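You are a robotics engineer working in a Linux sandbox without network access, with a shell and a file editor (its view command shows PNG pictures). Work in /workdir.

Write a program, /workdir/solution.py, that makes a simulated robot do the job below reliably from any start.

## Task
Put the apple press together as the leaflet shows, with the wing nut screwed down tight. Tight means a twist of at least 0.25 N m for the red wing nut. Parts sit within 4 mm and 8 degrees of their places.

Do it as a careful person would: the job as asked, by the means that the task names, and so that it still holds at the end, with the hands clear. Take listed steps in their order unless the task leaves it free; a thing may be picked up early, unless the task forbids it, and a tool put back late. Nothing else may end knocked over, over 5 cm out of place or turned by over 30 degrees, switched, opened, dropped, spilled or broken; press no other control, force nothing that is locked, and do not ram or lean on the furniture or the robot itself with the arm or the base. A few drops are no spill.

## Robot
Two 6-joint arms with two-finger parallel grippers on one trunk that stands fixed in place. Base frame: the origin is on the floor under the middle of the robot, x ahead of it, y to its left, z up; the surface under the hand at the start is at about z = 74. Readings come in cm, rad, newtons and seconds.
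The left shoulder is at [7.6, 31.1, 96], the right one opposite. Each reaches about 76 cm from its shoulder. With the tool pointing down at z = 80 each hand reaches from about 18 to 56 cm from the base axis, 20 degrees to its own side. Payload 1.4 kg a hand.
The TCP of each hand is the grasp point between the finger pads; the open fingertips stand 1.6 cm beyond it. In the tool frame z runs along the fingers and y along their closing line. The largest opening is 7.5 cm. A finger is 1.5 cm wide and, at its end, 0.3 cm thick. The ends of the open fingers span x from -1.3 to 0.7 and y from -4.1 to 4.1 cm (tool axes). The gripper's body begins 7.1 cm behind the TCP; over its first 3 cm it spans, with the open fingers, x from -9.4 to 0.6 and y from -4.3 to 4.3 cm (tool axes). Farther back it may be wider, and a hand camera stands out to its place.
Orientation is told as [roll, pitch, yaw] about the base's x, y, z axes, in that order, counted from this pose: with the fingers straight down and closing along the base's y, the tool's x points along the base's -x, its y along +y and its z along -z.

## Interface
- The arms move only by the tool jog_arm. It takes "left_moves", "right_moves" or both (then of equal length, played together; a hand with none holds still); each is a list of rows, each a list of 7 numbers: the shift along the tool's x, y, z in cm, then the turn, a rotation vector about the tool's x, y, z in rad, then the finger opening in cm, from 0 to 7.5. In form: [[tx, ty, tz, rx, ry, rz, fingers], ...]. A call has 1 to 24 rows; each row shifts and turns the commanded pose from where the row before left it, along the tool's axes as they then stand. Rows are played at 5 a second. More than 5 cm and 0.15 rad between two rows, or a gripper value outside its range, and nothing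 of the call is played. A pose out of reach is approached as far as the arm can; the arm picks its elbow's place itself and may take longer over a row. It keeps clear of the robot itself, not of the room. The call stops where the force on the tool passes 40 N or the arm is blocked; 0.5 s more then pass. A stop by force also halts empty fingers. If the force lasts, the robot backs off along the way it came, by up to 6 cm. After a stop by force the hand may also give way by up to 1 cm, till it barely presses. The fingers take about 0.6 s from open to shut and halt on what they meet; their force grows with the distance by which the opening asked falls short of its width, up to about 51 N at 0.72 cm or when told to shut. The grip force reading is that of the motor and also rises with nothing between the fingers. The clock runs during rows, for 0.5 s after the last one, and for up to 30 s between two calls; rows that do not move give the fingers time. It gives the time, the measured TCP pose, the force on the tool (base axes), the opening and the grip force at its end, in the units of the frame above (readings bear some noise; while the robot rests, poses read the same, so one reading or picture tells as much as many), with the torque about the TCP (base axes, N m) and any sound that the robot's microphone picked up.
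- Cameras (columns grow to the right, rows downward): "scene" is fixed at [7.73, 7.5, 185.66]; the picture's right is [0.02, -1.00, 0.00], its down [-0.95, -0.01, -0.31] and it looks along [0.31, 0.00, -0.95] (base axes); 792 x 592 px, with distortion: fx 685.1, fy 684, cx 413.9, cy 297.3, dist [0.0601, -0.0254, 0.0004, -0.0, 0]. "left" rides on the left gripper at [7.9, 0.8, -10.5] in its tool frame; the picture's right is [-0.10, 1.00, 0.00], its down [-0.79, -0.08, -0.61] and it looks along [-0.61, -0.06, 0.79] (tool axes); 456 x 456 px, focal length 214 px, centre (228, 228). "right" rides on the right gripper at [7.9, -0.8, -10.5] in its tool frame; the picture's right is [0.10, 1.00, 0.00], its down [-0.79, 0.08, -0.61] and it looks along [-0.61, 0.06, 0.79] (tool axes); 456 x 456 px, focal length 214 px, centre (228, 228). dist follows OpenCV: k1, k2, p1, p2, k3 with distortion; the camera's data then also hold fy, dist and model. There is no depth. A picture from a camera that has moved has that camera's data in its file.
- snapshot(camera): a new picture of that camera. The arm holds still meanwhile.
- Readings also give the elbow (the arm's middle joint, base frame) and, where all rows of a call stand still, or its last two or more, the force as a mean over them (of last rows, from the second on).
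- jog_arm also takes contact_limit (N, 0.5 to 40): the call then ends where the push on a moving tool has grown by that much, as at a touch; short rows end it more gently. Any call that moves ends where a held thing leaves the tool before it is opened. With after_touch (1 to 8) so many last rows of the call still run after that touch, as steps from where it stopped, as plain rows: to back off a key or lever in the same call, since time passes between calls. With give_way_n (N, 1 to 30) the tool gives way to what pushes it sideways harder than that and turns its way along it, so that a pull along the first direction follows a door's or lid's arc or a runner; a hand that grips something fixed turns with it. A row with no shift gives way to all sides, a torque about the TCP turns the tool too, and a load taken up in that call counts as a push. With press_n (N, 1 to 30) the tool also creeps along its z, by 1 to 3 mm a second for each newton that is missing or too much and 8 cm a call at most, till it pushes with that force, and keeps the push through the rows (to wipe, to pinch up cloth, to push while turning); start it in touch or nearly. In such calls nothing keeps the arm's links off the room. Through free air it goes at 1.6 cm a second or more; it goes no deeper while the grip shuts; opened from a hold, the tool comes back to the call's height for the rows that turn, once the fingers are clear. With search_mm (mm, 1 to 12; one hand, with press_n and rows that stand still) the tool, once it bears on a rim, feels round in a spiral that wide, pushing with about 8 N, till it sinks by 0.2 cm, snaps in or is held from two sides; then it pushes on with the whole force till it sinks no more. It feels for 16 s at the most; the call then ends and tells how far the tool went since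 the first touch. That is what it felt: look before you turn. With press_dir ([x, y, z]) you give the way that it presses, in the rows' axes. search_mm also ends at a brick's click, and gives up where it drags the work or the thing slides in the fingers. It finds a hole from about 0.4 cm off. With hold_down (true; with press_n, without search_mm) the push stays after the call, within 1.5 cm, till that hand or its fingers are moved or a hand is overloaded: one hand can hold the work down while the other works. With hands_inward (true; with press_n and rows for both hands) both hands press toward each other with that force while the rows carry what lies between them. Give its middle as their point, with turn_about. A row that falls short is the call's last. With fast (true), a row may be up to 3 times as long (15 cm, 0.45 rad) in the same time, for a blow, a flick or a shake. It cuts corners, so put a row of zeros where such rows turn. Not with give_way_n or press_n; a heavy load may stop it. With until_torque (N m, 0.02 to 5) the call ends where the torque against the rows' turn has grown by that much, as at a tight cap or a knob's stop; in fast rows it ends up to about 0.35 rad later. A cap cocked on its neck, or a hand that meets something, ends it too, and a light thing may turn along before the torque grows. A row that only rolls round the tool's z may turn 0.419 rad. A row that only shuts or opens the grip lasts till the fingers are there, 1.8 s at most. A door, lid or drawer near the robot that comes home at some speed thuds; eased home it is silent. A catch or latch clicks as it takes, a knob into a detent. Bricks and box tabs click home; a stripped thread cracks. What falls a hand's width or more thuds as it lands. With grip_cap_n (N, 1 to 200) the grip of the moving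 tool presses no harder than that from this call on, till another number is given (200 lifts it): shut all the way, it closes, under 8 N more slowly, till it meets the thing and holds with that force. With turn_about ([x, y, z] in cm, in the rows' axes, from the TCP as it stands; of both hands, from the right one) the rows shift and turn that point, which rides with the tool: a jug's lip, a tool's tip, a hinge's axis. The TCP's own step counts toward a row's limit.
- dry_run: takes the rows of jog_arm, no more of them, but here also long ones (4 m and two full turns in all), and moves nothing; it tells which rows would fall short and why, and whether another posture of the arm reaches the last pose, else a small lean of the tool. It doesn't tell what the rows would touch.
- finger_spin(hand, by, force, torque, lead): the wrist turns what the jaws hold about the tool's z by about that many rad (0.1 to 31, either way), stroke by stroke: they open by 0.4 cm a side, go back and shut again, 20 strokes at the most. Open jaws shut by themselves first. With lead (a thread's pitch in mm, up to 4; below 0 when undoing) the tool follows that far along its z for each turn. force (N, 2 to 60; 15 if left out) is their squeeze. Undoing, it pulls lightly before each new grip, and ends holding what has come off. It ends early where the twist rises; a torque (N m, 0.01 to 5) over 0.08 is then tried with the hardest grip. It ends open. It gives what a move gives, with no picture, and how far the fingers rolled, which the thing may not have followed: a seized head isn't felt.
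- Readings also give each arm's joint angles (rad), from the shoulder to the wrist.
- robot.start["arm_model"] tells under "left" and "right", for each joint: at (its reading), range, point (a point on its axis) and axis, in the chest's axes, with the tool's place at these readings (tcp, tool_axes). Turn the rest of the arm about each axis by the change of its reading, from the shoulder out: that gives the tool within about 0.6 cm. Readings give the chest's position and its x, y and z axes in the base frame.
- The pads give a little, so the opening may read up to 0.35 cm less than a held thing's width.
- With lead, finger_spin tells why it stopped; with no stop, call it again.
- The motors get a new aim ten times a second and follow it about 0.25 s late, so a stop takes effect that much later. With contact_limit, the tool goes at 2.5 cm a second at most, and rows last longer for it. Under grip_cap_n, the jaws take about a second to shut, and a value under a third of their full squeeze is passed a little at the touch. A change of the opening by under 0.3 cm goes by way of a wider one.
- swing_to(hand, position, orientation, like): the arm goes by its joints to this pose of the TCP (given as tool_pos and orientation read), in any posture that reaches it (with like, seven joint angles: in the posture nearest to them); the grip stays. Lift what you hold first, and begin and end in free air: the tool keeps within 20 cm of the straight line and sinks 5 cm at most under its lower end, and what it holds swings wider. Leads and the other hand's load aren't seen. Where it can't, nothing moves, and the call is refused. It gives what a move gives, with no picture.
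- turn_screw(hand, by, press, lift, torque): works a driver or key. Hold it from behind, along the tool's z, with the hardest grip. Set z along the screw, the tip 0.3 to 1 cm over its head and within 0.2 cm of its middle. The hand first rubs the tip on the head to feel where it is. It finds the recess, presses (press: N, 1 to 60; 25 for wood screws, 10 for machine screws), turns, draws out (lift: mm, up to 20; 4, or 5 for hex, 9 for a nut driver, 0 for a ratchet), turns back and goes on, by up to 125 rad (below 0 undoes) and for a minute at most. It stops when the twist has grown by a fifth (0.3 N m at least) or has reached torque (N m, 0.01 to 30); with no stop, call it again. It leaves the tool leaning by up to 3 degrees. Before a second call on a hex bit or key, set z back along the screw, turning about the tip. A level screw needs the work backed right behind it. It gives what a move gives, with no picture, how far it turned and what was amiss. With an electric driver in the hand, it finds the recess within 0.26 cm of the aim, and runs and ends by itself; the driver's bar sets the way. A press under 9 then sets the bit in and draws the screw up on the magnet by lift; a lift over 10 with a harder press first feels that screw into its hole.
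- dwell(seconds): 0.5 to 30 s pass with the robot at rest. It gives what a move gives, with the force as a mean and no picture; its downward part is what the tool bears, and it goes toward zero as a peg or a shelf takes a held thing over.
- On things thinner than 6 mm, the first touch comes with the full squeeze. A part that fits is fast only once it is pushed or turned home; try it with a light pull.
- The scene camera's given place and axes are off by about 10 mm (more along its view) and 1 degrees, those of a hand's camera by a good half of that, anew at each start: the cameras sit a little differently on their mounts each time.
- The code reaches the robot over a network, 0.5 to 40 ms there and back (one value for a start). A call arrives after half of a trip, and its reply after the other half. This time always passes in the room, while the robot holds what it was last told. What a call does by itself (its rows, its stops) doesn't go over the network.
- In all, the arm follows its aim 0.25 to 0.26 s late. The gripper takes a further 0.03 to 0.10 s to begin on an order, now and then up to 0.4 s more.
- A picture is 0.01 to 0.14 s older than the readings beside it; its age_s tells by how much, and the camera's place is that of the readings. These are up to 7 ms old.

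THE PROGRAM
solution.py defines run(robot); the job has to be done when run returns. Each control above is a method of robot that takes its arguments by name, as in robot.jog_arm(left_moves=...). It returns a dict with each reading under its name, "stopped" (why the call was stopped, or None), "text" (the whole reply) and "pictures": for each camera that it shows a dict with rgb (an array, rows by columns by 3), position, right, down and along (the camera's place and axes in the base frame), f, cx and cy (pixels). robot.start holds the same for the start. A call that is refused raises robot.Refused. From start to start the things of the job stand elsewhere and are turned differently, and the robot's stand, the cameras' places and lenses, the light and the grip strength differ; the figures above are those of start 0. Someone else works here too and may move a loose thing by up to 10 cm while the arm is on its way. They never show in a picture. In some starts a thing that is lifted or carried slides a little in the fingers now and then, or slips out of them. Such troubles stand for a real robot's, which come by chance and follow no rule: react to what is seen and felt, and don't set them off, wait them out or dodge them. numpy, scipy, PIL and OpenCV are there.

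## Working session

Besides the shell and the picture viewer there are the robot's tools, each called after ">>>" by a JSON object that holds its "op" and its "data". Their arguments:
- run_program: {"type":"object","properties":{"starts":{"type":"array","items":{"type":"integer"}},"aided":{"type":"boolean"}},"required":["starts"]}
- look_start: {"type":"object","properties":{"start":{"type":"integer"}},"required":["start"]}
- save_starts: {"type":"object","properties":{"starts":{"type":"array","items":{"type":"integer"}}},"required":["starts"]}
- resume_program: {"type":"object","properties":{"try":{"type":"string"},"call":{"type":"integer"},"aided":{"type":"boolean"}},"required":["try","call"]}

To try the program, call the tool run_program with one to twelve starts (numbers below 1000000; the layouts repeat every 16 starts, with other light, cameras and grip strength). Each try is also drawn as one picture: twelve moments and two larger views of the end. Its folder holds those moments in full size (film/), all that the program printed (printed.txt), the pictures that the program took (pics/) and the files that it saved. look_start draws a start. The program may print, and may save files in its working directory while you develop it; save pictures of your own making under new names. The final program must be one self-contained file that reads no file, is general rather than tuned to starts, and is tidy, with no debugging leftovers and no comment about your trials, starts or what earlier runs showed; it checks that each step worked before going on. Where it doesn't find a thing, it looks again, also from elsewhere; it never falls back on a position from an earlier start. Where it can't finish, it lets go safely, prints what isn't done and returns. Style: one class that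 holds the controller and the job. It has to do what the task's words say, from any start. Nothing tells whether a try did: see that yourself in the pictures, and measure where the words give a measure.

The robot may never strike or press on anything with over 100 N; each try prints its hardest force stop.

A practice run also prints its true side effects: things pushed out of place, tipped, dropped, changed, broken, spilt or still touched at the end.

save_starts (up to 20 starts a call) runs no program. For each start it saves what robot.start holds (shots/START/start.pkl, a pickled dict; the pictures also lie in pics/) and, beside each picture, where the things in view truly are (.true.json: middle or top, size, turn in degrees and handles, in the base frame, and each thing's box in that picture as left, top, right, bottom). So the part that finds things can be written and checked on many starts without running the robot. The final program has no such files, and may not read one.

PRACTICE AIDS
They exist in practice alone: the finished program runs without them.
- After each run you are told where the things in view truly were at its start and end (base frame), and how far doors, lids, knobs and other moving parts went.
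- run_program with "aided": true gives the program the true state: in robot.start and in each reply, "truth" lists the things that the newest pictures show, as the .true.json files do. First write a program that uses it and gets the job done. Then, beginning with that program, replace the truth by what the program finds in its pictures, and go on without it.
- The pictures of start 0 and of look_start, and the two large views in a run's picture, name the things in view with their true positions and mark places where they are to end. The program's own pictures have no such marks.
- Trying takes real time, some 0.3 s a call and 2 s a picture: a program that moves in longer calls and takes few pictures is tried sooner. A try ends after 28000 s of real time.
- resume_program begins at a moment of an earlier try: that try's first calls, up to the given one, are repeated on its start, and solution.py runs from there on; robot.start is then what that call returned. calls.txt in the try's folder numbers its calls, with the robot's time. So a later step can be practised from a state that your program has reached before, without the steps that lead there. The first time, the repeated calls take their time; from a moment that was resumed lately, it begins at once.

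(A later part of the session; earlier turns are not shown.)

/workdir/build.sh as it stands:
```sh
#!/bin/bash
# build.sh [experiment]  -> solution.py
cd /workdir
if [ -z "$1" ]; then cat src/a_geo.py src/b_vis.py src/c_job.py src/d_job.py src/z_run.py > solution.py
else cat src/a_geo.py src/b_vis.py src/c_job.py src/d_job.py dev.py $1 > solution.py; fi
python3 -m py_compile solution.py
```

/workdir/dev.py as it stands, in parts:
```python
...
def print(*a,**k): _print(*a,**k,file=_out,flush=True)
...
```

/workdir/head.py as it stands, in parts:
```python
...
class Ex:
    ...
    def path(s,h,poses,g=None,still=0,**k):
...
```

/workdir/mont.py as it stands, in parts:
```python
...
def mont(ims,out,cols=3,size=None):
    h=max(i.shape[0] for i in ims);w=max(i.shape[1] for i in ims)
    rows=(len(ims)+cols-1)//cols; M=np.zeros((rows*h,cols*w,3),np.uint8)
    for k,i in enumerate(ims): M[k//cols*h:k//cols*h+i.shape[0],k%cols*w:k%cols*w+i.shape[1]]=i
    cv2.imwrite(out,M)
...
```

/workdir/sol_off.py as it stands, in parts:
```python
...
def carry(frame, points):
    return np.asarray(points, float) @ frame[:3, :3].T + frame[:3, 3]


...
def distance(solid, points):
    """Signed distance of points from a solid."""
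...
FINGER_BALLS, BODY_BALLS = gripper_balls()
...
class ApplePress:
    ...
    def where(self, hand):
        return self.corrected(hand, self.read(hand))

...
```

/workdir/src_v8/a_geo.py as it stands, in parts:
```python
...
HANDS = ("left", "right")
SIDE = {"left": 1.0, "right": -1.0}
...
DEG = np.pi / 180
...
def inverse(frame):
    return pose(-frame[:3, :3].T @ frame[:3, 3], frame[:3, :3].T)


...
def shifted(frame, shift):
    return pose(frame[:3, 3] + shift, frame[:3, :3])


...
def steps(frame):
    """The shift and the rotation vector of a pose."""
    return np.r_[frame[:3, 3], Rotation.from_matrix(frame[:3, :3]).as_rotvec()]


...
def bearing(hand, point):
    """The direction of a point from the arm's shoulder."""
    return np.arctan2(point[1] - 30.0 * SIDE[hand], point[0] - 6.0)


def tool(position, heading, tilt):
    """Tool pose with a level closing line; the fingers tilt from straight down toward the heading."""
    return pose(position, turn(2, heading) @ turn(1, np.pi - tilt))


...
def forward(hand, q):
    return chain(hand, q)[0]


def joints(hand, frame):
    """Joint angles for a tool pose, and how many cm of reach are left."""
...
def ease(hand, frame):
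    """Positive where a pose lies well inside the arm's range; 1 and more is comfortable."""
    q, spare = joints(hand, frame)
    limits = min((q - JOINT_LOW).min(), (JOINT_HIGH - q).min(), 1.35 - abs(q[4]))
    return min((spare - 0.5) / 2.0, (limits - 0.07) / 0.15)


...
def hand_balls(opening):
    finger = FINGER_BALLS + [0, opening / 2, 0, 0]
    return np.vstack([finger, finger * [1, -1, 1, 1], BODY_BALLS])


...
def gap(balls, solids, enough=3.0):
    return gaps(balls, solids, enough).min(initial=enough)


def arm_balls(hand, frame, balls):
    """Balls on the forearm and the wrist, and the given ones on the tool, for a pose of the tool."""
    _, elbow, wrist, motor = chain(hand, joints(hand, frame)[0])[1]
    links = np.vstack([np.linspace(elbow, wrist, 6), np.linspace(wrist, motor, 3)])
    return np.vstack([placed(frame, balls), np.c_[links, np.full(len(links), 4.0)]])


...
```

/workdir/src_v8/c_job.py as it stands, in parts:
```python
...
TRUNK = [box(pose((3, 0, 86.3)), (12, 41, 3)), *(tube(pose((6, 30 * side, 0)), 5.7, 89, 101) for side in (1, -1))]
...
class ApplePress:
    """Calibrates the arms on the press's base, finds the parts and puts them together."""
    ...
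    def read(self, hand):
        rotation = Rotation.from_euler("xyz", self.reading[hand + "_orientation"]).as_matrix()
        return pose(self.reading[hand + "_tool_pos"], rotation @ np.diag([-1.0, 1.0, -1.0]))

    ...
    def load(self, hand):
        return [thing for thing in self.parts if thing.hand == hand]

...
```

```bash
cd /workdir && awk '/^PICK 95/{p=1} /^PICK 256/{p=0} p' runs/034_start92/dbg.txt | grep -v "see_base\|  lower\|sight" | cut -c1-200 | head -90; ls runs/034_start92/raw | tr '\n' ' ' | cut -c1-1500
```

```text
PICK 95 stave right w 1.2 tilt 25 place 7 early 0.0 cost 11.6 [32.18 11.28 80.  ]
  travel 97 right [32.18 11.28 87.9 ] True 4.8s t=272 off [-0.05  0.1  -0.07  0.35 -0.03  0.54]
   fit 98 right fit_thing:rack share 0.46/339 [-0.88 -1.04  0.11  0.18 -0.3   0.75] sd [0.2 0.2 0.1 0.1 0.1 0.1]
   fit 98 right <genexpr>:stave share 0.18/50 [-0.03 -0.04 -0.01  0.08 -0.32  0.  ] sd [0.9 0.4 1.  0.5 0.8 0.6]
   fit 98 right <genexpr>:stave share 0.21/54 [ 0.1  -0.34  0.06  6.    0.91  0.06] sd [0.9 0.5 1.  0.7 0.8 0.5]
   fit 100 right fit_thing:rack share 0.44/321 [ 0.02  0.04  0.2   0.18 -0.3  -0.04] sd [0.2 0.2 0.1 0.1 0.1 0.1]
   fit 100 right <genexpr>:stave share 0.16/53 [ 0.02 -0.04  0.    0.09  0.17 -0.01] sd [1.  0.4 0.9 0.5 0.8 0.6]
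   fit 100 right <genexpr>:stave share 0.28/58 [ -0.06   0.93  -0.   -15.62  -0.53  -0.09] sd [0.9 0.5 0.9 0.8 0.8 0.5]
  picked False 2.51
  step None 34 s
  travel 108 right [ 24. -47. 104.] True 7.1s t=289 off [-0.02 -0.1  -0.2  -0.41 -0.08 -0.24]
   fit 109 scene fit_thing:rack share 0.33/409 [-0.57 -0.38 -0.03  0.03 -0.01 10.47] sd [1.1 1.9 1.1 0.2 0.2 0.2]
   fit 109 scene fit_thing:rack share 0.33/390 [-0.48 -0.43 -0.03 -0.   -0.02  9.11] sd [1.2 1.9 1.1 0.2 0.2 0.2]
   fit 109 scene fit_thing:rack share 0.52/302 [-1.19  0.86  0.02 -0.02 -0.03 15.05] sd [1.1 1.8 1.  0.2 0.2 0.2]
   fit 109 scene fit_thing:rack share 0.52/269 [-1.23  0.82 -0.   -0.03 -0.14 14.7 ] sd [1.2 1.8 1.1 0.2 0.2 0.1]
   fit 109 scene fit_thing:rack share 0.27/408 [-0.47  0.48  0.03 -0.   -0.02 -0.35] sd [1.2 2.2 1.2 0.2 0.2 0.4]
   fit 109 scene fit_thing:rack share 0.26/433 [-0.41  0.58  0.03  0.02  0.01  0.1 ] sd [1.2 2.2 1.2 0.2 0.2 0.4]
NOTE HUNT stave@109
KEPT hunt109 call 109
NOTE id [22. 27. 83.]
  travel 112 left [23.06 29.88 95.87] True 4.2s t=308 off [-0.06  0.08  0.04 -0.27 -0.08  0.45]
  travel 114 left [21.62 20.38 92.52] True 14.6s t=319 off [ 0.09  0.04  0.   -0.52  0.31  0.02]
  recognise 115 [24.   31.5  77.25] None 4s
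  travel 117 left [23.89 31.24 91.02] True 17.6s t=332 off [-0.03 -0.01  0.08 -0.07  0.27  0.53]
  recognise 118 [24.   31.5  77.25] None 4s
  travel 120 left [ 24.  47. 104.] True 22.5s t=346 off [ 0.09  0.06 -0.01 -0.18 -0.42 -0.52]
  travel 123 right [25.67 20.02 93.7 ] True 12.3s t=356 off [ 0.07 -0.1   0.13  0.23 -0.15 -0.54]
  recognise 124 [24.   31.5  77.25] None 5s
  travel 125 right [22.36 20.08 94.51] True 11.2s t=366 off [0.03 0.09 0.04 0.51 0.12 0.35]
  recognise 126 [24.   31.5  77.25] None 4s
  travel 127 right [23.89 20.2  91.18] True 10.8s t=374 off [-0.03 -0.14 -0.27 -0.22  0.3  -0.51]
  recognise 128 [23.5  31.5  77.25] None 8s
NOTE id [27. 32. 75.]
  travel 130 right [ 24. -47. 104.] True 15.8s t=390 off [ 0.03 -0.03 -0.23  0.18 -0.57  0.08]
  travel 132 left [26.34 36.08 87.32] True 6.9s t=397 off [-0.06  0.09  0.07 -0.03  0.38  0.62]
  travel 134 left [27.29 37.18 84.83] True 6.3s t=404 off [-0.12  0.06 -0.    0.12  0.45  0.34]
  recognise 135 [27.   31.5  74.75] (array([27.41, 32.43, 75.7 ]), array([-1.  , -0.02, -0.  ])) 5s
  judge False stave [27.41 32.43 75.47] base [44.23 -3.2 ] lean 90.0 [([25.5, 30.8, 80.0], -90.0, 0)]
NOTE found@135 [27.41 32.43 75.47] lean 90 [([25.5, 30.8, 80.0], -90.0, 0)]
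KEPT 0 call 135
PICK 135 stave left w 1.2 tilt 60 place 8 early 0.0 cost 20.4 [27.41 32.43 75.47]
  travel 137 left [31.69 33.27 79.5 ] True 6.8s t=426 off [ 0.05  0.06 -0.02 -0.33 -0.03 -0.17]
   fit 138 left fit_thing:stave share 0.53/90 [ 0.72 -0.2   0.14  0.95 -0.06 -0.62] sd [0.3 0.2 0.8 0.7 1.1 0.3]
   call 140 jog_arm stopped in row 6 (left hand): the force on the tool changed by as much as was asked; the commanded pose now lies on the row's line, as far along as the tool got ["stopped in row 6 
  picked False 2.48
  step None 42 s
NOTE HUNT stave@142
KEPT hunt142 call 142
  travel 144 left [ 24.  47. 104.] True 6.8s t=441 off [-0.04  0.08  0.03  0.16  0.14 -0.07]
NOTE id [24. 30. 81.]
  travel 147 left [22.88 30.04 92.72] True 2.7s t=454 off [-0.06  0.01  0.   -0.01  0.09  0.36]
  travel 150 left [23.53 23.11 90.96] True 6.8s t=466 off [-0.08 -0.05 -0.02 -0.16  0.32 -0.48]
  recognise 151 [24.   32.   77.25] (array([24.17, 30.15, 80.12]), array([ 0.  , -0.01,  1.  ])) 6s
  judge False stave [24.17 30.15 80.12] base [44.23 -3.2 ] lean 0.4 [([24.7, 30.1, 80.0], -88.0, 0)]
NOTE found@151 [24.17 30.15 80.12] lean 0 [([24.7, 30.1, 80.0], -88.0, 0)]
KEPT 0 call 151
PICK 151 stave left w 2.8 tilt 30 place 7 early 0.0 cost 17.9 [24.17 30.15 80.12]
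  travel 154 left [24.18 30.12 88.02] True 6.3s t=490 off [-0.09 -0.05 -0.07 -0.28  0.36  0.24]
   fit 155 left fit_thing:stave share 0.55/97 [-0.16 -0.72  0.19  0.02 -0.1  -0.26] sd [0.1 1.2 0.9 0.3 0.2 1.6]
  picked True 2.67
  travel 162 left [49.73 -4.93 90.1 ] True 9.3s t=507 off [-0.17 -0.03  0.05 -0.11  0.32 -0.71]
   fit 163 left see_load:stave share 0.68/44 [ 0.    0.13 -0.05  0.73 -0.22 -0.01] sd [1.  0.3 0.3 0.2 0.5 0.3]
   fit 163 left see_load:stave share 0.81/49 [-0.42  0.24 -0.33  1.31  1.22 -0.01] sd [1.1 0.3 0.6 0.3 0.7 0.3]
   fit 163 left see_load:stave share 0.81/49 [-0.63  0.29 -0.26  1.33  1.4  -0.01] sd [1.1 0.4 0.6 0.3 0.7 0.3]
   fit 174 left see_load:stave share 0.63/44 [-0.01  0.14 -0.07  0.71 -0.22 -0.01] sd [1.  0.3 0.3 0.3 0.6 0.3]
   fit 174 left see_load:stave share 0.80/46 [-0.11  0.16 -0.44  1.08  0.17 -0.01] sd [1.5 0.4 0.7 0.3 0.7 0.3]
  travel 177 right [ 48.62 -16.44  94.68] True 6.0s t=528 off [ 0.11 -0.11  0.14 -0.27 -0.64 -0.6 ]
   fit 178 right fit_thing:stave share 0.88/90 [-0.99  0.17  0.3  -0.39 -0.71 -0.29] sd [0.3 2.  1.1 0.6 0.2 0.6]
  travel 180 right [ 24. -47. 104.] True 6.0s t=535 off [ 0.09 -0.03 -0.23  0.04 -0.82  0.48]
NOTE cross@180 True slid [-7.2  3.9  4.4 -0.1 -0.5 -0.1]
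   fit 181 left see_load:stave share 0.62/51 [ 0.03  0.05  0.04  0.67 -0.11 -0.01] sd [1.  0.3 0.3 0.2 0.5 0.3]
   fit 196 left see_load:stave share 0.69/30 [ 0.02  0.06  0.02  0.71 -0.12 -0.  ] sd [1.  0.3 0.4 0.3 0.6 0.3]
  inserted 196 True
   fit 199 left fit_thing:stave share 0.74/34 [ 0.02  0.01 -0.04  0.37  0.13 -0.05] sd [2.2 0.5 1.5 0.3 1.  1.1]
  judge True stave [49.76 -4.85 82.96] base [44.19 -3.13] lean 0.4 [([50.0, -5.3, 83.0], -19.0, 0)]
  step None 83 s
PICK 199 stave right w 1.2 tilt 30 place 6 early 0.0 cost 10.0 [31.88 15.32 80.  ]
  travel 201 left [ 24.  47. 104.] True 6.7s t=568 off [-0.01  0.02 -0.02  0.37 -0.08  0.12]
  travel 204 right [31.88 15.32 87.9 ] True 4.5s t=577 off [ 0.06  0.07  0.17  0.46 -0.39 -0.16]
   fit 205 right fit_thing:rack share 0.48/313 [-1.14 -1.69  0.21  0.23 -0.15  2.17] sd [0.2 0.1 0.1 0.1 0.1 0.1]
   fit 205 right <genexpr>:stave share 0.87/53 [-0.01 -0.02  0.02  0.    0.01  0.1 ] sd [0.9 0.1 0.8 0.2 0.6 0.4]
   fit 205 right <genexpr>:stave share 0.87/53 [-0.01 -0.02  0.02 -0.01  0.    0.1 ] sd [0.9 0.2 0.8 0.2 0.6 0.4]
   fit 207 right fit_thing:rack share 0.47/319 [-0.04  0.03  0.31  0.17 -0.33 -0.35] sd [0.2 0.1 0.1 0.1 0.1 0.1]
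   fit 207 right <genexpr>:stave share 0.86/50 [ 0.03 -0.04 -0.04  0.13  0.17  0.36] sd [1.  0.2 0.8 0.2 0.8 0.4]
   fit 207 right <genexpr>:stave share 0.86/50 [ 0.03 -0.04 -0.03  0.19  0.09  0.36] sd [1.  0.2 0.8 0.2 0.8 0.4]
  picked True 1.09
  travel 213 right [47.64 -7.8  90.29] True 8.9s t=595 off [ 0.13 -0.12  0.21 -0.09 -0.25 -0.3 ]
   fit 214 right see_load:stave share 0.91/68 [ 0.09 -0.03  0.06 -0.51 -0.07  0.08] sd [0.7 0.6 0.6 0.4 0.5 0.3]
   fit 228 right see_load:stave share 0.93/44 [ 0.06 -0.03  0.   -0.16 -0.27  0.08] sd [0.7 0.6 0.4 0.4 0.4 0.3]
  inserted 228 True
005_scene.png 008_left.png 011_right.png 013_right.png 016_right.png 019_right.png 021_right.png 023_right.png 027_left.png 029_left.png 032_left.png 035_left.png 038_left.png 040_left.png 043_scene.png 044_scene.png 047_left.png 052_right.png 057_left.png 062_right.png 067_left.png 072_right.png 077_left.png 082_right.png 087_left.png 092_right.png 095_right.png 098_right.png 100_right.png 109_scene.png 110_scene.png 113_left.png 115_left.png 118_left.png 124_right.png 126_right.png 128_right.png 133_left.png 135_left.png 138_left.png 145_scene.png 148_left.png 151_left.png 155_left.png 163_left.png 174_left.png 178_right.png 181_left.png 196_left.png 199_left.png 205_right.png 207_right.png 214_right.png 228_right.png 231_right.png 234_right.png 243_scene.png 246_left.png 248_scene.png 251_left.png 253_left.png 256_left.png 269_left.png 276_left.png 291_left.png 294_left.png 300_right.png 307_right.png 322_right.png 325_right.png 329_left.png 337_left.png 351_left.png 354_left.png 357_left.png 364_left.png 375_left.png 390_left.png 394_left.png 397_left.png 404_left.png 418_left.png 421_left.png 424_left.png 432_left.png 446_left.png 449_left.png 453_left.png 460_left.png 471_left.png 481_left.png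 485_right.png 488_left.png 501_left.png 504_left.png 507_left.png 516_scene.png 517_scene.png 520_left.png 522_left.png 525_left.png 532_left.png 536_left.png 546_left.png 550_left.png 560_left.png 564_right.png 567_left.png 571_left.png 585_left.png 589_left.png 593_left.png 600_
```

```bash
cd /workdir && cat mont.py cp.py | head -40; python3 - <<'P'
import json,glob
for s in (124,125,118):
    f=glob.glob('shots/%d/**/*scene*.true.json'%s,recursive=True)
    d=json.load(open(f[0]))
    L=d if isinstance(d,list) else d.get('things',d)
    print(s,[(t['name'][-8:],t.get('centre',t.get('middle'))) for t in L if 'beech' not in t['name']])
P
```

```text
import sys,cv2,numpy as np
def mont(ims,out,cols=3,size=None):
    h=max(i.shape[0] for i in ims);w=max(i.shape[1] for i in ims)
    rows=(len(ims)+cols-1)//cols; M=np.zeros((rows*h,cols*w,3),np.uint8)
    for k,i in enumerate(ims): M[k//cols*h:k//cols*h+i.shape[0],k%cols*w:k%cols*w+i.shape[1]]=i
    cv2.imwrite(out,M)
if __name__=='__main__':
    ims=[]
    for f in sys.argv[2:]:
        i=cv2.imread(f); cv2.putText(i,f.split('/')[-1][:-4],(3,14),0,.5,(0,255,255),1); ims.append(i)
    mont(ims,'/workdir/v/m.png',int(sys.argv[1]))
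import sys,cv2,glob,numpy as np
from mont import mont
# cp.py run cols zoom x0,y0,x1,y1 n...   (pics/ folder of a clean run)
run,cols,z,c=sys.argv[1],int(sys.argv[2]),float(sys.argv[3]),[int(a) for a in sys.argv[4].split(',')]
ims=[]
for it in sys.argv[5:]:
    f=glob.glob(f'runs/{run}/pics/{int(it):03d}_*.png');im=cv2.imread(f[0]);im=(255*(im/255)**.8).astype(np.uint8)
    if 'scene' not in f[0]: im=im[::-1,::-1]
    im=cv2.resize(im[c[1]:c[3],c[0]:c[2]],None,fx=z,fy=z,interpolation=cv2.INTER_CUBIC);cv2.putText(im,it,(3,14),0,.5,(0,255,255),1);ims.append(im)
mont(ims,'v/m.png',cols)
124 [('eel hoop', [48.7, 24.2, 74.9]), ('ng plate', [33.9, -24.7, 76.1]), ('er block', [39.2, -43.7, 75.7]), ('er block', [47.5, -24.7, 75.7]), ('t collar', [24.3, -24.6, 74.6]), ('wing nut', [58.9, 3.9, 75.5])]
125 [('eel hoop', [58.1, 31.8, 74.9]), ('ng plate', [37.7, -23.5, 76.1]), ('er block', [61.7, -36.5, 75.7]), ('er block', [33.2, -35.5, 75.7]), ('t collar', [53.1, -25.7, 74.6]), ('wing nut', [25.2, -47.2, 75.5])]
118 [('eel hoop', [64.4, 42.3, 74.9]), ('ng plate', [48.5, -20.8, 76.1]), ('er block', [39.5, -5.3, 75.7]), ('er block', [65.6, -20.7, 75.7]), ('t collar', [68.6, 19.3, 74.6]), ('wing nut', [56.2, -5.8, 75.5])]
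```

```bash
cd /workdir && python3 - <<'P'
import cv2,numpy as np
from mont import mont
ims=[]
for n in ('044_scene','098_right','507_left','522_left','525_left','532_left','564_right','567_left'):
    f='runs/034_start92/ov/%s.jpg'%n
    import os
    im=cv2.imread(f) if os.path.exists(f) and n[:3] in('044','098','507','525') else cv2.resize(cv2.imread('runs/034_start92/raw/%s.png'%n),None,fx=2,fy=2)
    if 'scene' in n: im=im[550:1100,250:800]
    else: im=im[::-1,::-1]
    im=cv2.resize(im,(440,440),interpolation=cv2.INTER_AREA);cv2.putText(im,n,(3,14),0,.5,(0,255,255),1);ims.append(im)
mont(ims,'v/m.png',4)
P
grep -n "rack" runs/034_start92/dbg.txt | head -12 | cut -c1-170
```

```text
8:   fit 5 scene fit_thing:rack share 0.28/462 [-0.08 -0.05 -0.   -0.04 -0.01 -1.09] sd [1.8 2.7 1.7 0.3 0.2 0.2]
9:   fit 5 scene fit_thing:rack share 0.68/336 [ 0.36  1.05 -0.09 -0.13 -0.21 21.21] sd [1.4 2.2 1.4 0.2 0.2 0.1]
10:   fit 5 scene fit_thing:rack share 0.53/156 [-1.12  0.91 -0.03 -0.08 -0.09 -0.15] sd [1.8 2.6 1.6 0.3 0.3 0.3]
61:   fit 43 scene fit_thing:rack share 0.39/422 [-2.11  1.15  0.03  0.06  0.07  9.42] sd [1.3 2.2 1.3 0.2 0.2 0.2]
62:   fit 43 scene fit_thing:rack share 0.53/306 [-1.85  1.02  0.01 -0.05 -0.02  8.24] sd [1.3 2.  1.2 0.2 0.2 0.2]
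63:   fit 43 scene fit_thing:rack share 0.24/473 [0.02 1.04 0.11 0.03 0.02 0.09] sd [1.4 2.5 1.4 0.3 0.2 0.4]
134:   fit 98 right fit_thing:rack share 0.46/339 [-0.88 -1.04  0.11  0.18 -0.3   0.75] sd [0.2 0.2 0.1 0.1 0.1 0.1]
137:   fit 100 right fit_thing:rack share 0.44/321 [ 0.02  0.04  0.2   0.18 -0.3  -0.04] sd [0.2 0.2 0.1 0.1 0.1 0.1]
144:   fit 109 scene fit_thing:rack share 0.33/409 [-0.57 -0.38 -0.03  0.03 -0.01 10.47] sd [1.1 1.9 1.1 0.2 0.2 0.2]
145:   fit 109 scene fit_thing:rack share 0.33/390 [-0.48 -0.43 -0.03 -0.   -0.02  9.11] sd [1.2 1.9 1.1 0.2 0.2 0.2]
146:   fit 109 scene fit_thing:rack share 0.52/302 [-1.19  0.86  0.02 -0.02 -0.03 15.05] sd [1.1 1.8 1.  0.2 0.2 0.2]
147:   fit 109 scene fit_thing:rack share 0.52/269 [-1.23  0.82 -0.   -0.03 -0.14 14.7 ] sd [1.2 1.8 1.1 0.2 0.2 0.1]
```

View /workdir/v/m.png

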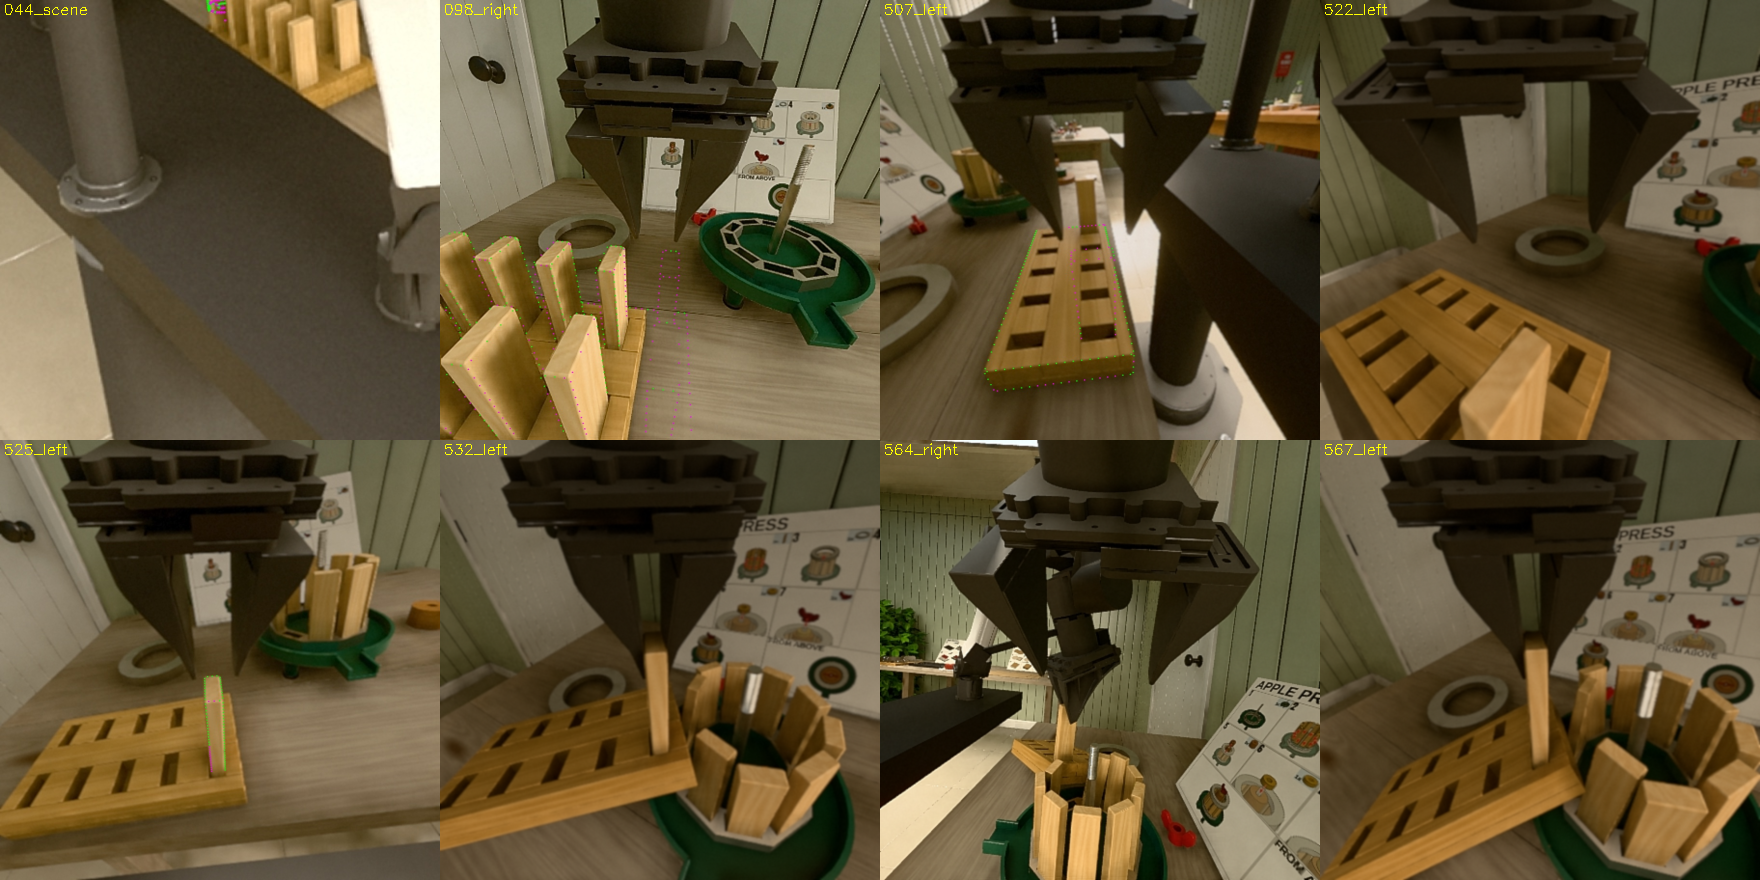

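```bash
cd /workdir
grep -h "out of reach" runs/0[2-3]*/dbg.txt | sed 's/.*(row [0-9]*: //; s/; short.*//' | sort | uniq -c; grep -l "out of reach" runs/03[2-4]*/dbg.txt; grep -A1 "out of reach" runs/034_start92/dbg.txt | cut -c1-250
cat > x17.py <<'P'

def run(robot):
    j=ApplePress(robot);rng=np.random.default_rng(1);out=[]
    balls=hand_balls(4.0)
    while len(out)<420:
        hand=HANDS[len(out)%2]
        p=np.array([rng.uniform(18,36),SIDE[hand]*rng.uniform(-25,56),rng.uniform(75,90)])
        f=tool(p,bearing(hand,p)+rng.uniform(-1.6,1.6),rng.uniform(5,75)*DEG)
        if ease(hand,f)<0: continue
        g=gap(arm_balls(hand,f,balls),TRUNK,8)
        if not -0.5<g<4.5: continue
        safe=shifted(f,np.array([7,0,7.]))
        if ease(hand,safe)<0: continue
        here=j.read(hand);q0,q1=joints(hand,here)[0],joints(hand,safe)[0]
        way=[here]+[forward(hand,q) for q in np.linspace(q0,q1,4)[1:]]+[f]
        rows=[[*map(float,steps(inverse(a)@b)),4.0] for a,b in zip(way,way[1:])]
        try: t=robot.dry_run(**{hand+'_moves':rows})['text']
        except robot.Refused as e: t='REFUSED '+str(e)
        out.append((hand,f,g,t))
    pickle.dump(out,open('dry.pkl','wb'))
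P
./build.sh x17.py
```

```text
      2 joint 4 at its end (1 is at the shoulder)
      2 joint 6 at its end (1 is at the shoulder)
      2 the arm can't take that pose from this posture
      7 the arm is stretched
      1 the arm would meet the other arm
     21 the arm would meet the robot's body
runs/032_start80/dbg.txt
runs/032_start81/dbg.txt
runs/032_start88/dbg.txt
runs/034_start92/dbg.txt
runs/034_start93/dbg.txt
   call 260 jog_arm None ["right hand out of reach, approached as far as the arm can: row 6 (row 6: the arm would meet the robot's body; short by 0.5 cm and 0.0 rad)"]
  travel 260 right [30.55 17.72 87.88] False 5.0s t=724 off [ 0.79 -1.6   1.66 -1.36  1.42 -0.56]
--
   call 263 jog_arm None ["right hand out of reach, approached as far as the arm can: row 2 (row 2: the arm would meet the robot's body; short by 0.5 cm and 0.0 rad)"]
  travel 263 right [30.55 17.72 87.88] False 1.2s t=731 off [ 0.78 -1.58  1.68 -1.32  1.37 -0.51]
```

>>> {"op": "run_program", "data": {"starts": [93], "aided": true}}

```text
start 93: the program ran to its end; ended at 3 s after 420 calls; force stops 0; side effects: none; picture: runs/035_start93/film.png
truly, at the start (base frame, cm): beech stave middle [32.7, 33.8, 80.0], turned -87.0 degrees; beech stave middle [32.9, 29.6, 80.0], turned -87.0 degrees; beech stave middle [33.1, 25.4, 80.0], turned -87.0 degrees; beech stave middle [33.3, 21.2, 80.0], turned -87.0 degrees; beech stave middle [33.6, 17.1, 80.0], turned -87.0 degrees; beech stave middle [26.7, 33.5, 80.0], turned -87.0 degrees; beech stave middle [26.9, 29.3, 80.0], turned -87.0 degrees; beech stave middle [27.1, 25.1, 80.0], turned -87.0 degrees; beech stave middle [27.4, 20.9, 80.0], turned -87.0 degrees; beech stave middle [27.6, 16.8, 80.0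], turned -87.0 degrees; steel hoop middle [58.1, 31.8, 74.9], turned -122.0 degrees; round pressing plate middle [37.7, -23.5, 76.1], turned -8.0 degrees; spacer block middle [61.7, -36.5, 75.7], turned 21.0 degrees; spacer block middle [33.2, -35.5, 75.7], turned 107.0 degrees; brass thrust collar middle [53.1, -25.7, 74.6], turned 44.0 degrees; red wing nut middle [25.2, -47.2, 75.5], turned 163.0 degrees
truly, at the end (base frame, cm): beech stave middle [32.7, 33.8, 80.0], turned -87.0 degrees; beech stave middle [32.9, 29.6, 80.0], turned -87.0 degrees; beech stave middle [33.1, 25.4, 80.0], turned -87.0 degrees; beech stave middle [33.3, 21.2, 80.0], turned -87.0 degrees; beech stave middle [33.6, 17.1, 80.0], turned -87.0 degrees; beech stave middle [26.7, 33.5, 80.0], turned -87.0 degrees; beech stave middle [26.9, 29.3, 80.0], turned -87.0 degrees; beech stave middle [27.1, 25.1, 80.0], turned -87.0 degrees; beech stave middle [27.4, 20.9, 80.0], turned -87.0 degrees; beech stave middle [27.6, 16.8, 80.0], turned -87.0 degrees; steel hoop middle [58.1, 31.8, 74.9], turned -122.0 degrees; round pressing plate middle [37.7, -23.5, 76.1], turned -8.0 degrees; spacer block middle [61.7, -36.5, 75.7], turned 21.0 degrees; spacer block middle [33.2, -35.5, 75.7], turned 107.0 degrees; brass thrust collar middle [53.1, -25.7, 74.6], turned 44.0 degrees; red wing nut middle [25.2, -47.2, 75.5], turned 163.0 degrees
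```

```bash
cd /workdir && cat src/a_geo.py src/b_vis.py src/c_job.py src/d_job.py > sol_off.py && cat > t40.py <<'P'
import pickle,re,numpy as np
from sol_off import *
np.set_printoptions(suppress=True,precision=1,linewidth=200)
D=pickle.load(open('runs/035_start93/dry.pkl','rb'))
from collections import Counter
print(Counter(re.sub(r'[0-9.]+','#',t)[:230] for _,_,_,t in D).most_common(6))
P
python3 t40.py
```

```text
[('every row is in reach', 306), ('right hand would fall short: row #, # (row #: the arm would meet the other arm; short by # cm and # rad; no clear posture reaches the last pose from here; it does with the tool turned by [#, #, #] rad about the base axes)', 21), ("left hand would fall short: row # (row #: the arm would meet the robot's body; short by # cm and # rad; no clear posture reaches the last pose from here; it does with the tool turned by [#, #, -#] rad about the base axes)", 15), ("left hand would fall short: row # (row #: the arm would meet the robot's body; short by # cm and # rad; no clear posture reaches the last pose from here; it does with the tool turned by [-#, #, -#] rad about the base axes)", 12), ("right hand would fall short: row # (row #: the arm would meet the robot's body; short by # cm and # rad; no clear posture reaches the last pose from here; it does with the tool turned by [-#, #, #] rad about the base axes)", 9), ("left hand would fall short: row # (row #: the arm would meet the robot's body; short by # cm and # rad; no clear posture reaches the last pose from here)", 8)]
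```

```bash
cd /workdir && cat > t40.py <<'P'
import pickle,re,numpy as np
from sol_off import *
np.set_printoptions(suppress=True,precision=1,linewidth=200)
D=pickle.load(open('runs/035_start93/dry.pkl','rb'))
balls=hand_balls(4.0)
R=[]
for hand,f,g,t in D:
    if 'other arm' in t: continue
    bad="robot's body" in t
    if not bad and t!='every row is in reach': continue
    ab=arm_balls(hand,f,balls);d=np.array([distance(s,ab[:,:3])-ab[:,3] for s in TRUNK]);k=np.unravel_index(d.argmin(),d.shape)
    loc=carry(inverse(f),ab[k[1],:3])
    R.append((g,bad,hand,k[0],ab[k[1]],loc,re.findall(r'short: (.*?) \(',t),re.findall(r'short by ([0-9.]+) cm',t)))
for lo in np.arange(-.5,4.5,.5):
    S=[r for r in R if lo<=r[0]<lo+.5];print(lo,len(S),sum(r[1] for r in S))
for r in sorted([r for r in R if r[1]],key=lambda r:-r[0])[:22]: print('%.1f'%r[0],*r[2:])
P
python3 t40.py
```

```text
-0.5 37 21
0.0 22 9
0.5 31 14
1.0 42 12
1.5 45 9
2.0 51 10
2.5 38 3
3.0 45 0
3.5 46 1
4.0 28 0
3.9 left 0 [18.  43.6 84.2  0. ] [-0.1  4.5 -6.3] ['row 4'] ['0.9']
2.8 left 0 [17.8 17.7 83.6  0. ] [-9.3 -4.5 -5.6] ['row 4'] ['0.5']
2.8 right 0 [ 15.5 -42.1  96.    4. ] [ -4.6   1.3 -23.9] ['row 4'] ['3.3']
2.7 right 0 [ 17.7 -41.6  85.1   0. ] [-6.8 -4.5 -5.6] ['row 4'] ['0.9']
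2.4 left 0 [ 17.3 -14.1  90.    0. ] [-9.3 -4.5 -5.6] ['row 4'] ['0.5']
2.4 left 0 [17.4 -6.7 85.8  0. ] [-9.5 -4.4 -6.3] ['row 4'] ['0.5']
2.3 right 0 [ 15.8 -43.2  83.7   0. ] [ 0.7  4.3 -9.3] ['row 4'] ['0.8']
2.3 left 0 [ 17.3 -10.3  82.9   0. ] [-0.9 -2.4  0.9] ['row 4'] ['0.6']
2.3 left 0 [17.3 21.4 88.4  0. ] [-7.  -4.4 -5. ] ['row 4'] ['0.8']
2.3 left 0 [17.2 11.9 89.9  0. ] [-4.  -3.6 -3. ] ['row 4'] ['0.9']
2.3 right 0 [ 17.3 -13.3  85.9   0. ] [-9.5  4.4 -6.3] ['row 4'] ['1.3']
2.2 right 0 [17.2  8.8 85.9  0. ] [-0.5  2.3  1.6] ['row 4'] ['0.6']
2.1 left 0 [17.1 -6.4 89.1  0. ] [-7.  -4.4 -5. ] ['row 4'] ['1.0']
2.0 left 0 [11.4 42.2 95.2  4. ] [ -4.5  -0.8 -24. ] ['row 3, 4'] ['4.0']
1.9 left 0 [ 16.9 -17.4  83.6   0. ] [-1.  -4.5 -6.3] ['row 4'] ['2.2']
1.8 right 0 [16.8 17.  86.4  0. ] [-9.3  4.5 -5.6] ['row 4'] ['1.7']
1.8 left 0 [16.7 41.7 83.5  0. ] [-0.4  4.3 -9.3] ['row 4'] ['3.0']
1.8 left 0 [16.8 29.9 82.8  0. ] [-2.4  4.3 -9.3] ['row 4'] ['2.1']
1.7 left 0 [19.5 -1.9 92.8  4. ] [ -4.7  -2.2 -23.7] ['row 4'] ['0.3']
1.7 left 0 [16.7  5.6 88.6  0. ] [ 0.7 -4.3 -9.3] ['row 4'] ['0.6']
1.7 right 0 [16.7 18.9 86.8  0. ] [-9.3  4.5 -5.6] ['row 4'] ['1.9']
1.6 left 0 [16.6 17.3 86.3  0. ] [ 0.7 -4.4 -6.3] ['row 4'] ['1.5']
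```

```bash
cd /workdir && cat > t40.py <<'P'
import pickle,re,numpy as np
from sol_off import *
from scipy.optimize import differential_evolution
np.set_printoptions(suppress=True,precision=1,linewidth=200)
D=pickle.load(open('runs/035_start93/dry.pkl','rb'))
S=[]
for hand,f,g,t in D:
    if 'other arm' in t: continue
    bad="robot's body" in t
    if not bad and t!='every row is in reach': continue
    if bad and 'short: row 4 (' not in t: continue
    S.append((hand,f,bad,float((re.findall(r'short by ([0-9.]+) cm',t) or [0])[0])))
bad=np.array([s[2] for s in S]);print(len(S),bad.sum())
for op in (4.0,7.5):
    b=hand_balls(op);G=[]
    for hand,f,_,_ in S:
        ab=arm_balls(hand,f,b);d=np.array([distance(s,ab[:,:3])-ab[:,3] for s in TRUNK])
        n=len(FINGER_BALLS)*2;nb=len(b)
        body=(b[:,3]==0)&(np.arange(nb)>=n)
        G.append([d[0,:n].min(),d[0,:nb][body].min(),d[0,:nb][b[:,3]>0].min(),d[0,nb:nb+6].min(),d[0,nb+6:].min(),d[1:,:nb].min(),d[1:,nb:].min()])
    G=np.array(G)
    print('opening',op,'min gap among accepted per group',G[~bad].min(0),'5th smallest',np.sort(G[~bad],0)[4])
    def loss(m): 
        e=(G-m).min(1);return np.where(bad,3*np.clip(e+.2,0,1),np.clip(.2-e,0,1)).sum()
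    r=differential_evolution(loss,[(-2,5)]*7,seed=0,tol=1e-4);e=(G-r.x).min(1)
    print(r.x,'missed',(bad&(e>0)).sum(),np.sort(e[bad])[-6:],'needless',(~bad&(e<0)).sum())
P
python3 t40.py
```

```text
384 78
opening 4.0 min gap among accepted per group [-0.2  0.7 -0.5  0.1  0.1  0.1  0.3] 5th smallest [ 0.7  1.2 -0.3  1.5  1.5  1.2  1.7]
[ 1.   3.1  0.7 -0.8  0.1 -0.2 -1.9] missed 8 [0.3 0.6 0.9 1.  1.2 2.3] needless 52
opening 7.5 min gap among accepted per group [-1.3  0.7 -0.5  0.1  0.1  0.1  0.3] 5th smallest [-0.3  1.2 -0.3  1.5  1.5  1.2  1.7]
[-0.3  3.1  0.7  0.1 -1.4 -0.1 -0.9] missed 9 [0.3 0.6 0.9 1.  1.1 2.3] needless 51
```

```bash
cd /workdir && cat > t41.py <<'P'
import pickle,re,numpy as np
from sol_off import *
from scipy.optimize import differential_evolution
np.set_printoptions(suppress=True,precision=1,linewidth=200)
D=pickle.load(open('runs/035_start93/dry.pkl','rb'))
S=[]
for hand,f,g,t in D:
    if 'other arm' in t: continue
    bad="robot's body" in t
    if not bad and t!='every row is in reach': continue
    if bad and 'short: row 4 (' not in t: continue
    S.append((hand,f,bad))
bad=np.array([s[2] for s in S]);F=np.array([s[1] for s in S])
def sd(P,xm,ym,zl,zh):
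    o=np.stack([P[...,0]-xm,np.abs(P[...,1])-ym,np.maximum(zl-P[...,2],P[...,2]-zh)],-1)
    return np.sqrt((np.maximum(o,0)**2).sum(-1))+np.minimum(o.max(-1),0)
def caps(p,k):
    a,b,r=p[k:k+3],p[k+3:k+6],p[k+6]
    L=np.linspace(a,b,9);P=np.einsum('nij,kj->nki',F[:,:3,:3],L)+F[:,None,:3,3]
    return sd(P,15,41,83.3,89.3).min(1)-r
def e_of(p): return np.minimum(caps(p,0),caps(np.r_[p[7],-p[8],p[9],p[7],p[8],p[9],p[10]],0))
def loss(p):
    e=e_of(p);return np.where(bad,2*np.clip(e+.2,0,1.5),np.clip(.2-e,0,1.5)).sum()
B=[(-9,2),(-.1,.1),(-8,2),(-9,2),(-.1,.1),(-25,-8),(1,8),(-9,2),(0,6),(-14,-2),(1,9)]
r=differential_evolution(loss,B,seed=0,maxiter=120,popsize=12);e=e_of(r.x)
print(r.x,r.fun,'missed',(bad&(e>0)).sum(),np.sort(e[bad])[-6:],'needless',(~bad&(e<0)).sum(),np.sort(e[~bad])[:6])
P
time python3 t41.py; cat t36.py | head -60
```

```text
[ -7.4   0.1  -7.8   2.    0.1 -13.9   5.   -4.4   1.2  -7.2   7. ] 52.00169959446341 missed 15 [2.3 2.4 2.9 3.1 3.6 4.6] needless 24 [-2.6 -1.6 -0.9 -0.8 -0.8 -0.8]
# nut + hoop plans only
import sys;A=sys.argv[1:];sys.argv=sys.argv[:1];__name__='x'
exec(open('t10.py').read())
for i in map(int,A):
    j=make(i);o=[]
    for k,t in enumerate(j.parts):
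        if k in (15,):
            w=j.plan_part(t,k);o.append('%s %s'%(t.kind,'NOWAY' if not np.isfinite(w.cost) else '%s%d:%.0f'%(w.hand[0],round(np.arccos(-w.hold.frame[2,2])/DEG),w.cost)+' e%.1f'%ease(w.hand,shifted(j.base.frame@PLACES[k].frame@w.turned@upright(0,0,0,-FIRST_TURN*(k==15))@w.hold.frame,3.8*UP))))
        t.slot=None;t.frame=j.base.frame@PLACES[k].frame;t.place=k
    print(i,' '.join(o),end=' | ')
real	0m14.989s
user	0m15.436s
sys	0m0.052s
```

```bash
cd /workdir && cat t10.py; cat hl.py | head -30; cat ed.py; sed -n 245,262p src/d_job.py
```

```text
# offline planning test on all layouts
import time,sys,json
exec(open('solution.py').read())
from lib0 import truth,load
np.set_printoptions(suppress=True,precision=1,linewidth=200)
B=json.load(open('bases.json'))
KIND={'beech stave':('stave',0),'steel hoop':('hoop',.95),'round pressing plate':('plate',2.15),'spacer block':('spacer',1.75),'brass thrust collar':('collar',.6),'red wing nut':('nut',1.5)}
class R: Refused=Exception
def make(i):
    r=R();r.start=load(i);j=ApplePress(r);j.reading=dict(r.start)
    for h in HANDS: setp(j,h,tool((24, 47 * SIDE[h], 104), 0.7 * SIDE[h], 15 * DEG))
    v=view_of(r.start['pictures']['scene']);v.name='scene';j.first_base=HERE
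    b=B[str(i)];j.note(j.base,upright(b[0],b[1],RING_TOP));j.first_base=j.base.frame
    j.doubt[:3,:3]*=1e-3;DEVIATIONS[:3]=[.06,.06,.003];j.see_base(v)
    j.find(v,j.leaflet);j.find(v,j.rack);T=truth(i)
    for t in j.parts[10:]:
        c=[x for x in T if KIND.get(x['name'],[0])[0]==t.kind and all(o.frame is None or o.kind!=t.kind or np.linalg.norm(o.frame[:2,3]-x['centre'][:2])>1 for o in j.parts)]
        j.note(t,upright(*c[0]['centre'][:2],TABLE,np.radians(c[0]['yaw'])) if c else upright(40,-12,TABLE))
    j.tabletop=cv2.convexHull(np.vstack([skin(s)[:, :2] for s in j.solids(j.leaflet)]).astype(np.float32))
    return j
def setp(j,h,f):
    j.reading[h+'_tool_pos']=f[:3,3];j.reading[h+'_orientation']=Rotation.from_matrix(f[:3,:3]@np.diag([-1.,1,-1])).as_euler('xyz');j.aim[h]=f
def trav(j,h,f):
    t=time.time();c=route(h,j.where(h),f,j.balls(h),j.obstacles(h),.15*len(j.load(h)),j.random);setp(j,h,f)
    return ('FAIL' if c is None else '%dc'%len(c))+('/%.0fs'%(time.time()-t) if time.time()-t>1.5 else '')
if __name__=='__main__':
  for i in map(int,sys.argv[1:]):
    j=make(i);out=[]
    while j.open_places():
        fr=j.open_places();k=PLACES[fr[0]].kind;t=time.time()
        w=j.plan_stave([s for s in j.loose('stave') if s.slot is None][:1] or j.racked()) if k=='stave' else j.plan_part(j.loose(k)[0],fr[0]);dt=time.time()-t
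        if not np.isfinite(w.cost): out.append(k+' NOWAY');th=j.loose(k)[0];th.slot=None;th.place=fr[0];th.frame=j.base.frame@PLACES[fr[0]].frame;continue
        if not hasattr(w,'place'):
            r=j.best_rest(w.hand,w.thing,w.hold,w.then);w.thing.slot=None;j.note(w.thing,r.frame);out.append('relay %s %s %.0f'%(w.hand[0],r.frame[:2,3],w.cost)+' plan%.0fs'%dt);continue
        h,th=w.hand,w.thing;o=OTHER[h];a=trav(j,o,tool((24, 47 * SIDE[o], 104), 0.7 * SIDE[o], 15 * DEG)) if j.where(o)[2,3]<103 else ''
        j.opening[h]=j.reading[h+'_gripper_width']=w.hold.width+1.6;g=th.frame@j.best_pick(h,th,w.hold)[1]@w.hold.frame
        b=trav(j,h,shifted(g,3.6*UP));th.hand=h;th.slot=None;th.in_hand=inverse(w.hold.frame);j.opening[h]=0;j.reading[h+'_gripper_width']=w.hold.width
        seat=j.base.frame@PLACES[w.place].frame@w.turned;c=trav(j,h,shifted(seat,(PLACES[w.place].mouth+1.3)*UP)@w.hold.frame)
        eye=carry(seat@w.hold.frame,j.mount[h][:3,3])+2.5*UP;bl=k=='stave' and hidden(j.solids(th),eye,carry(seat,[(0,0,-2),UP])).any();a+='FBLIND'*int(bl)
        j.note(th,seat);th.place=w.place;j.reading[h+'_gripper_width']=w.hold.width+.9
        setp(j,h,shifted(seat@w.hold.frame,(3.3+w.early if w.place<11 else max(3.3,94.75-(seat@w.hold.frame)[2,3]))*UP))
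        out.append('%s%s%d:%.0f%s %s'%(w.place if k=='stave' else k[:3]+' ',h[0]+('T' if w.hold.width==1.2 else ''),round(np.arccos(-w.hold.frame[2,2])/DEG),w.cost,' e%.1f'%w.early if w.early else '',','.join(x for x in(a,b,c) if 'F' in x or '/' in x))+(' plan%.0fs'%dt if dt>6 else ''))
    h,hold,first=j.plan_strokes();print(i,'|'.join(out),'| strokes',h,round(np.arccos(-hold.frame[2,2])/DEG),round(first/DEG),flush=True)
import pickle,glob,re,sys,os,cv2,numpy as np
os.system('./build.sh >/dev/null; cp solution.py sol_off.py') if not os.environ.get('NB') else 0
from sol_off import *
import sol_off as S
from mont import mont
np.set_printoptions(suppress=True,precision=2,linewidth=200)
def hv(run,lo=0,hi=9999):
    out=[]
    for f in sorted(glob.glob(f'runs/{run}/hv_*.pkl'),key=lambda f:int(f.split('_')[-1][:-4])):
        n=int(f.split('_')[-1][:-4])
        if lo<=n<=hi:
            d,t=pickle.load(open(f,'rb'));v=SimpleNamespace(**d);v.rgb=v.rgb.astype(np.float32);v.truth=t;out.append(v)
    return out
def state(run,tag):
    n,d=pickle.load(open(f'runs/{run}/state_{tag}.pkl','rb'));j=ApplePress.__new__(ApplePress);vars(j).update(d);return j
def show(v): 
    im=(255*(v.rgb/255)**.8).astype(np.uint8)[...,::-1]
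    return im.copy()
def up(v,im): return im.copy() if v.name=='scene' else im[::-1,::-1].copy()
B,C,D,A='src/b_vis.py','src/c_job.py','src/d_job.py','src/a_geo.py'
def sub(f,a,b,n=1):
    s=open(f).read();assert s.count(a)>=1,(f,a);assert n==0 or s.count(a)==n,(f,a,s.count(a));open(f,'w').write(s.replace(a,b))
def swap(f,start,end,new):
    s=open(f).read();a=s.index(start);b=s.index(end,a+1) if end else len(s);open(f,'w').write(s[:a]+new+s[b:])
            picks = {id(stave): self.best_pick(hand, stave, hold)[0] for stave in loose}
            stave = min(staves, key=lambda stave: picks[id(stave)] - 0.2 * SIDE[hand] * stave.frame[1, 3])
            relayed = stave.slot is not None and picks[id(stave)] > RELAY
            waiting = [box(other.frame, STAVE) for other in loose if other is not stave]
            usual = np.minimum(sorted(picks[id(other)] for other in self.racked() or loose)[:3], RELAY).mean()
            for k, turned, early in product(range(len(free)), HALF_TURNS, (0.0, 0.6)):
                frame = shifted(seated[k].frame @ turned @ hold.frame, early * UP)
                if ease(hand, frame) < 0:
                    continue
                balls, others = placed(frame, hand_balls(hold.width + 0.8)), filled & (np.arange(len(free)) != k)
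                eye, foot = self.eye(hand, frame) + 2.5 * UP, carry(seated[k].frame, [(0, 0, -2), UP])
                blind = others @ [hides(other, eye, foot).any() for other in seated] + hidden(lasting, eye, foot).any()
                price = hold.cost + (hand == "right") + 1.5 * early + 5 * (blind > 0)
                rooms = np.minimum(np.where(others, gaps(balls, seated, 1.0), 1.0).min(1), gap(balls, lasting, 1.0))
                costs[:, k] = np.minimum(costs[:, k], price + usual + strain(hand, frame, 2.8 - early, rooms))
                room = min(rooms[0], gap(np.vstack([balls, placed(seated[k].frame, SKINS["stave"])]), waiting, 1.0))
                cost = price[0] + (RELAY if relayed else picks[id(stave)]) + strain(hand, frame, 2.8 - early, room)
                ways.append(SimpleNamespace(cost=cost, thing=stave, hand=hand, hold=hold, place=free[k], turned=turned,
```

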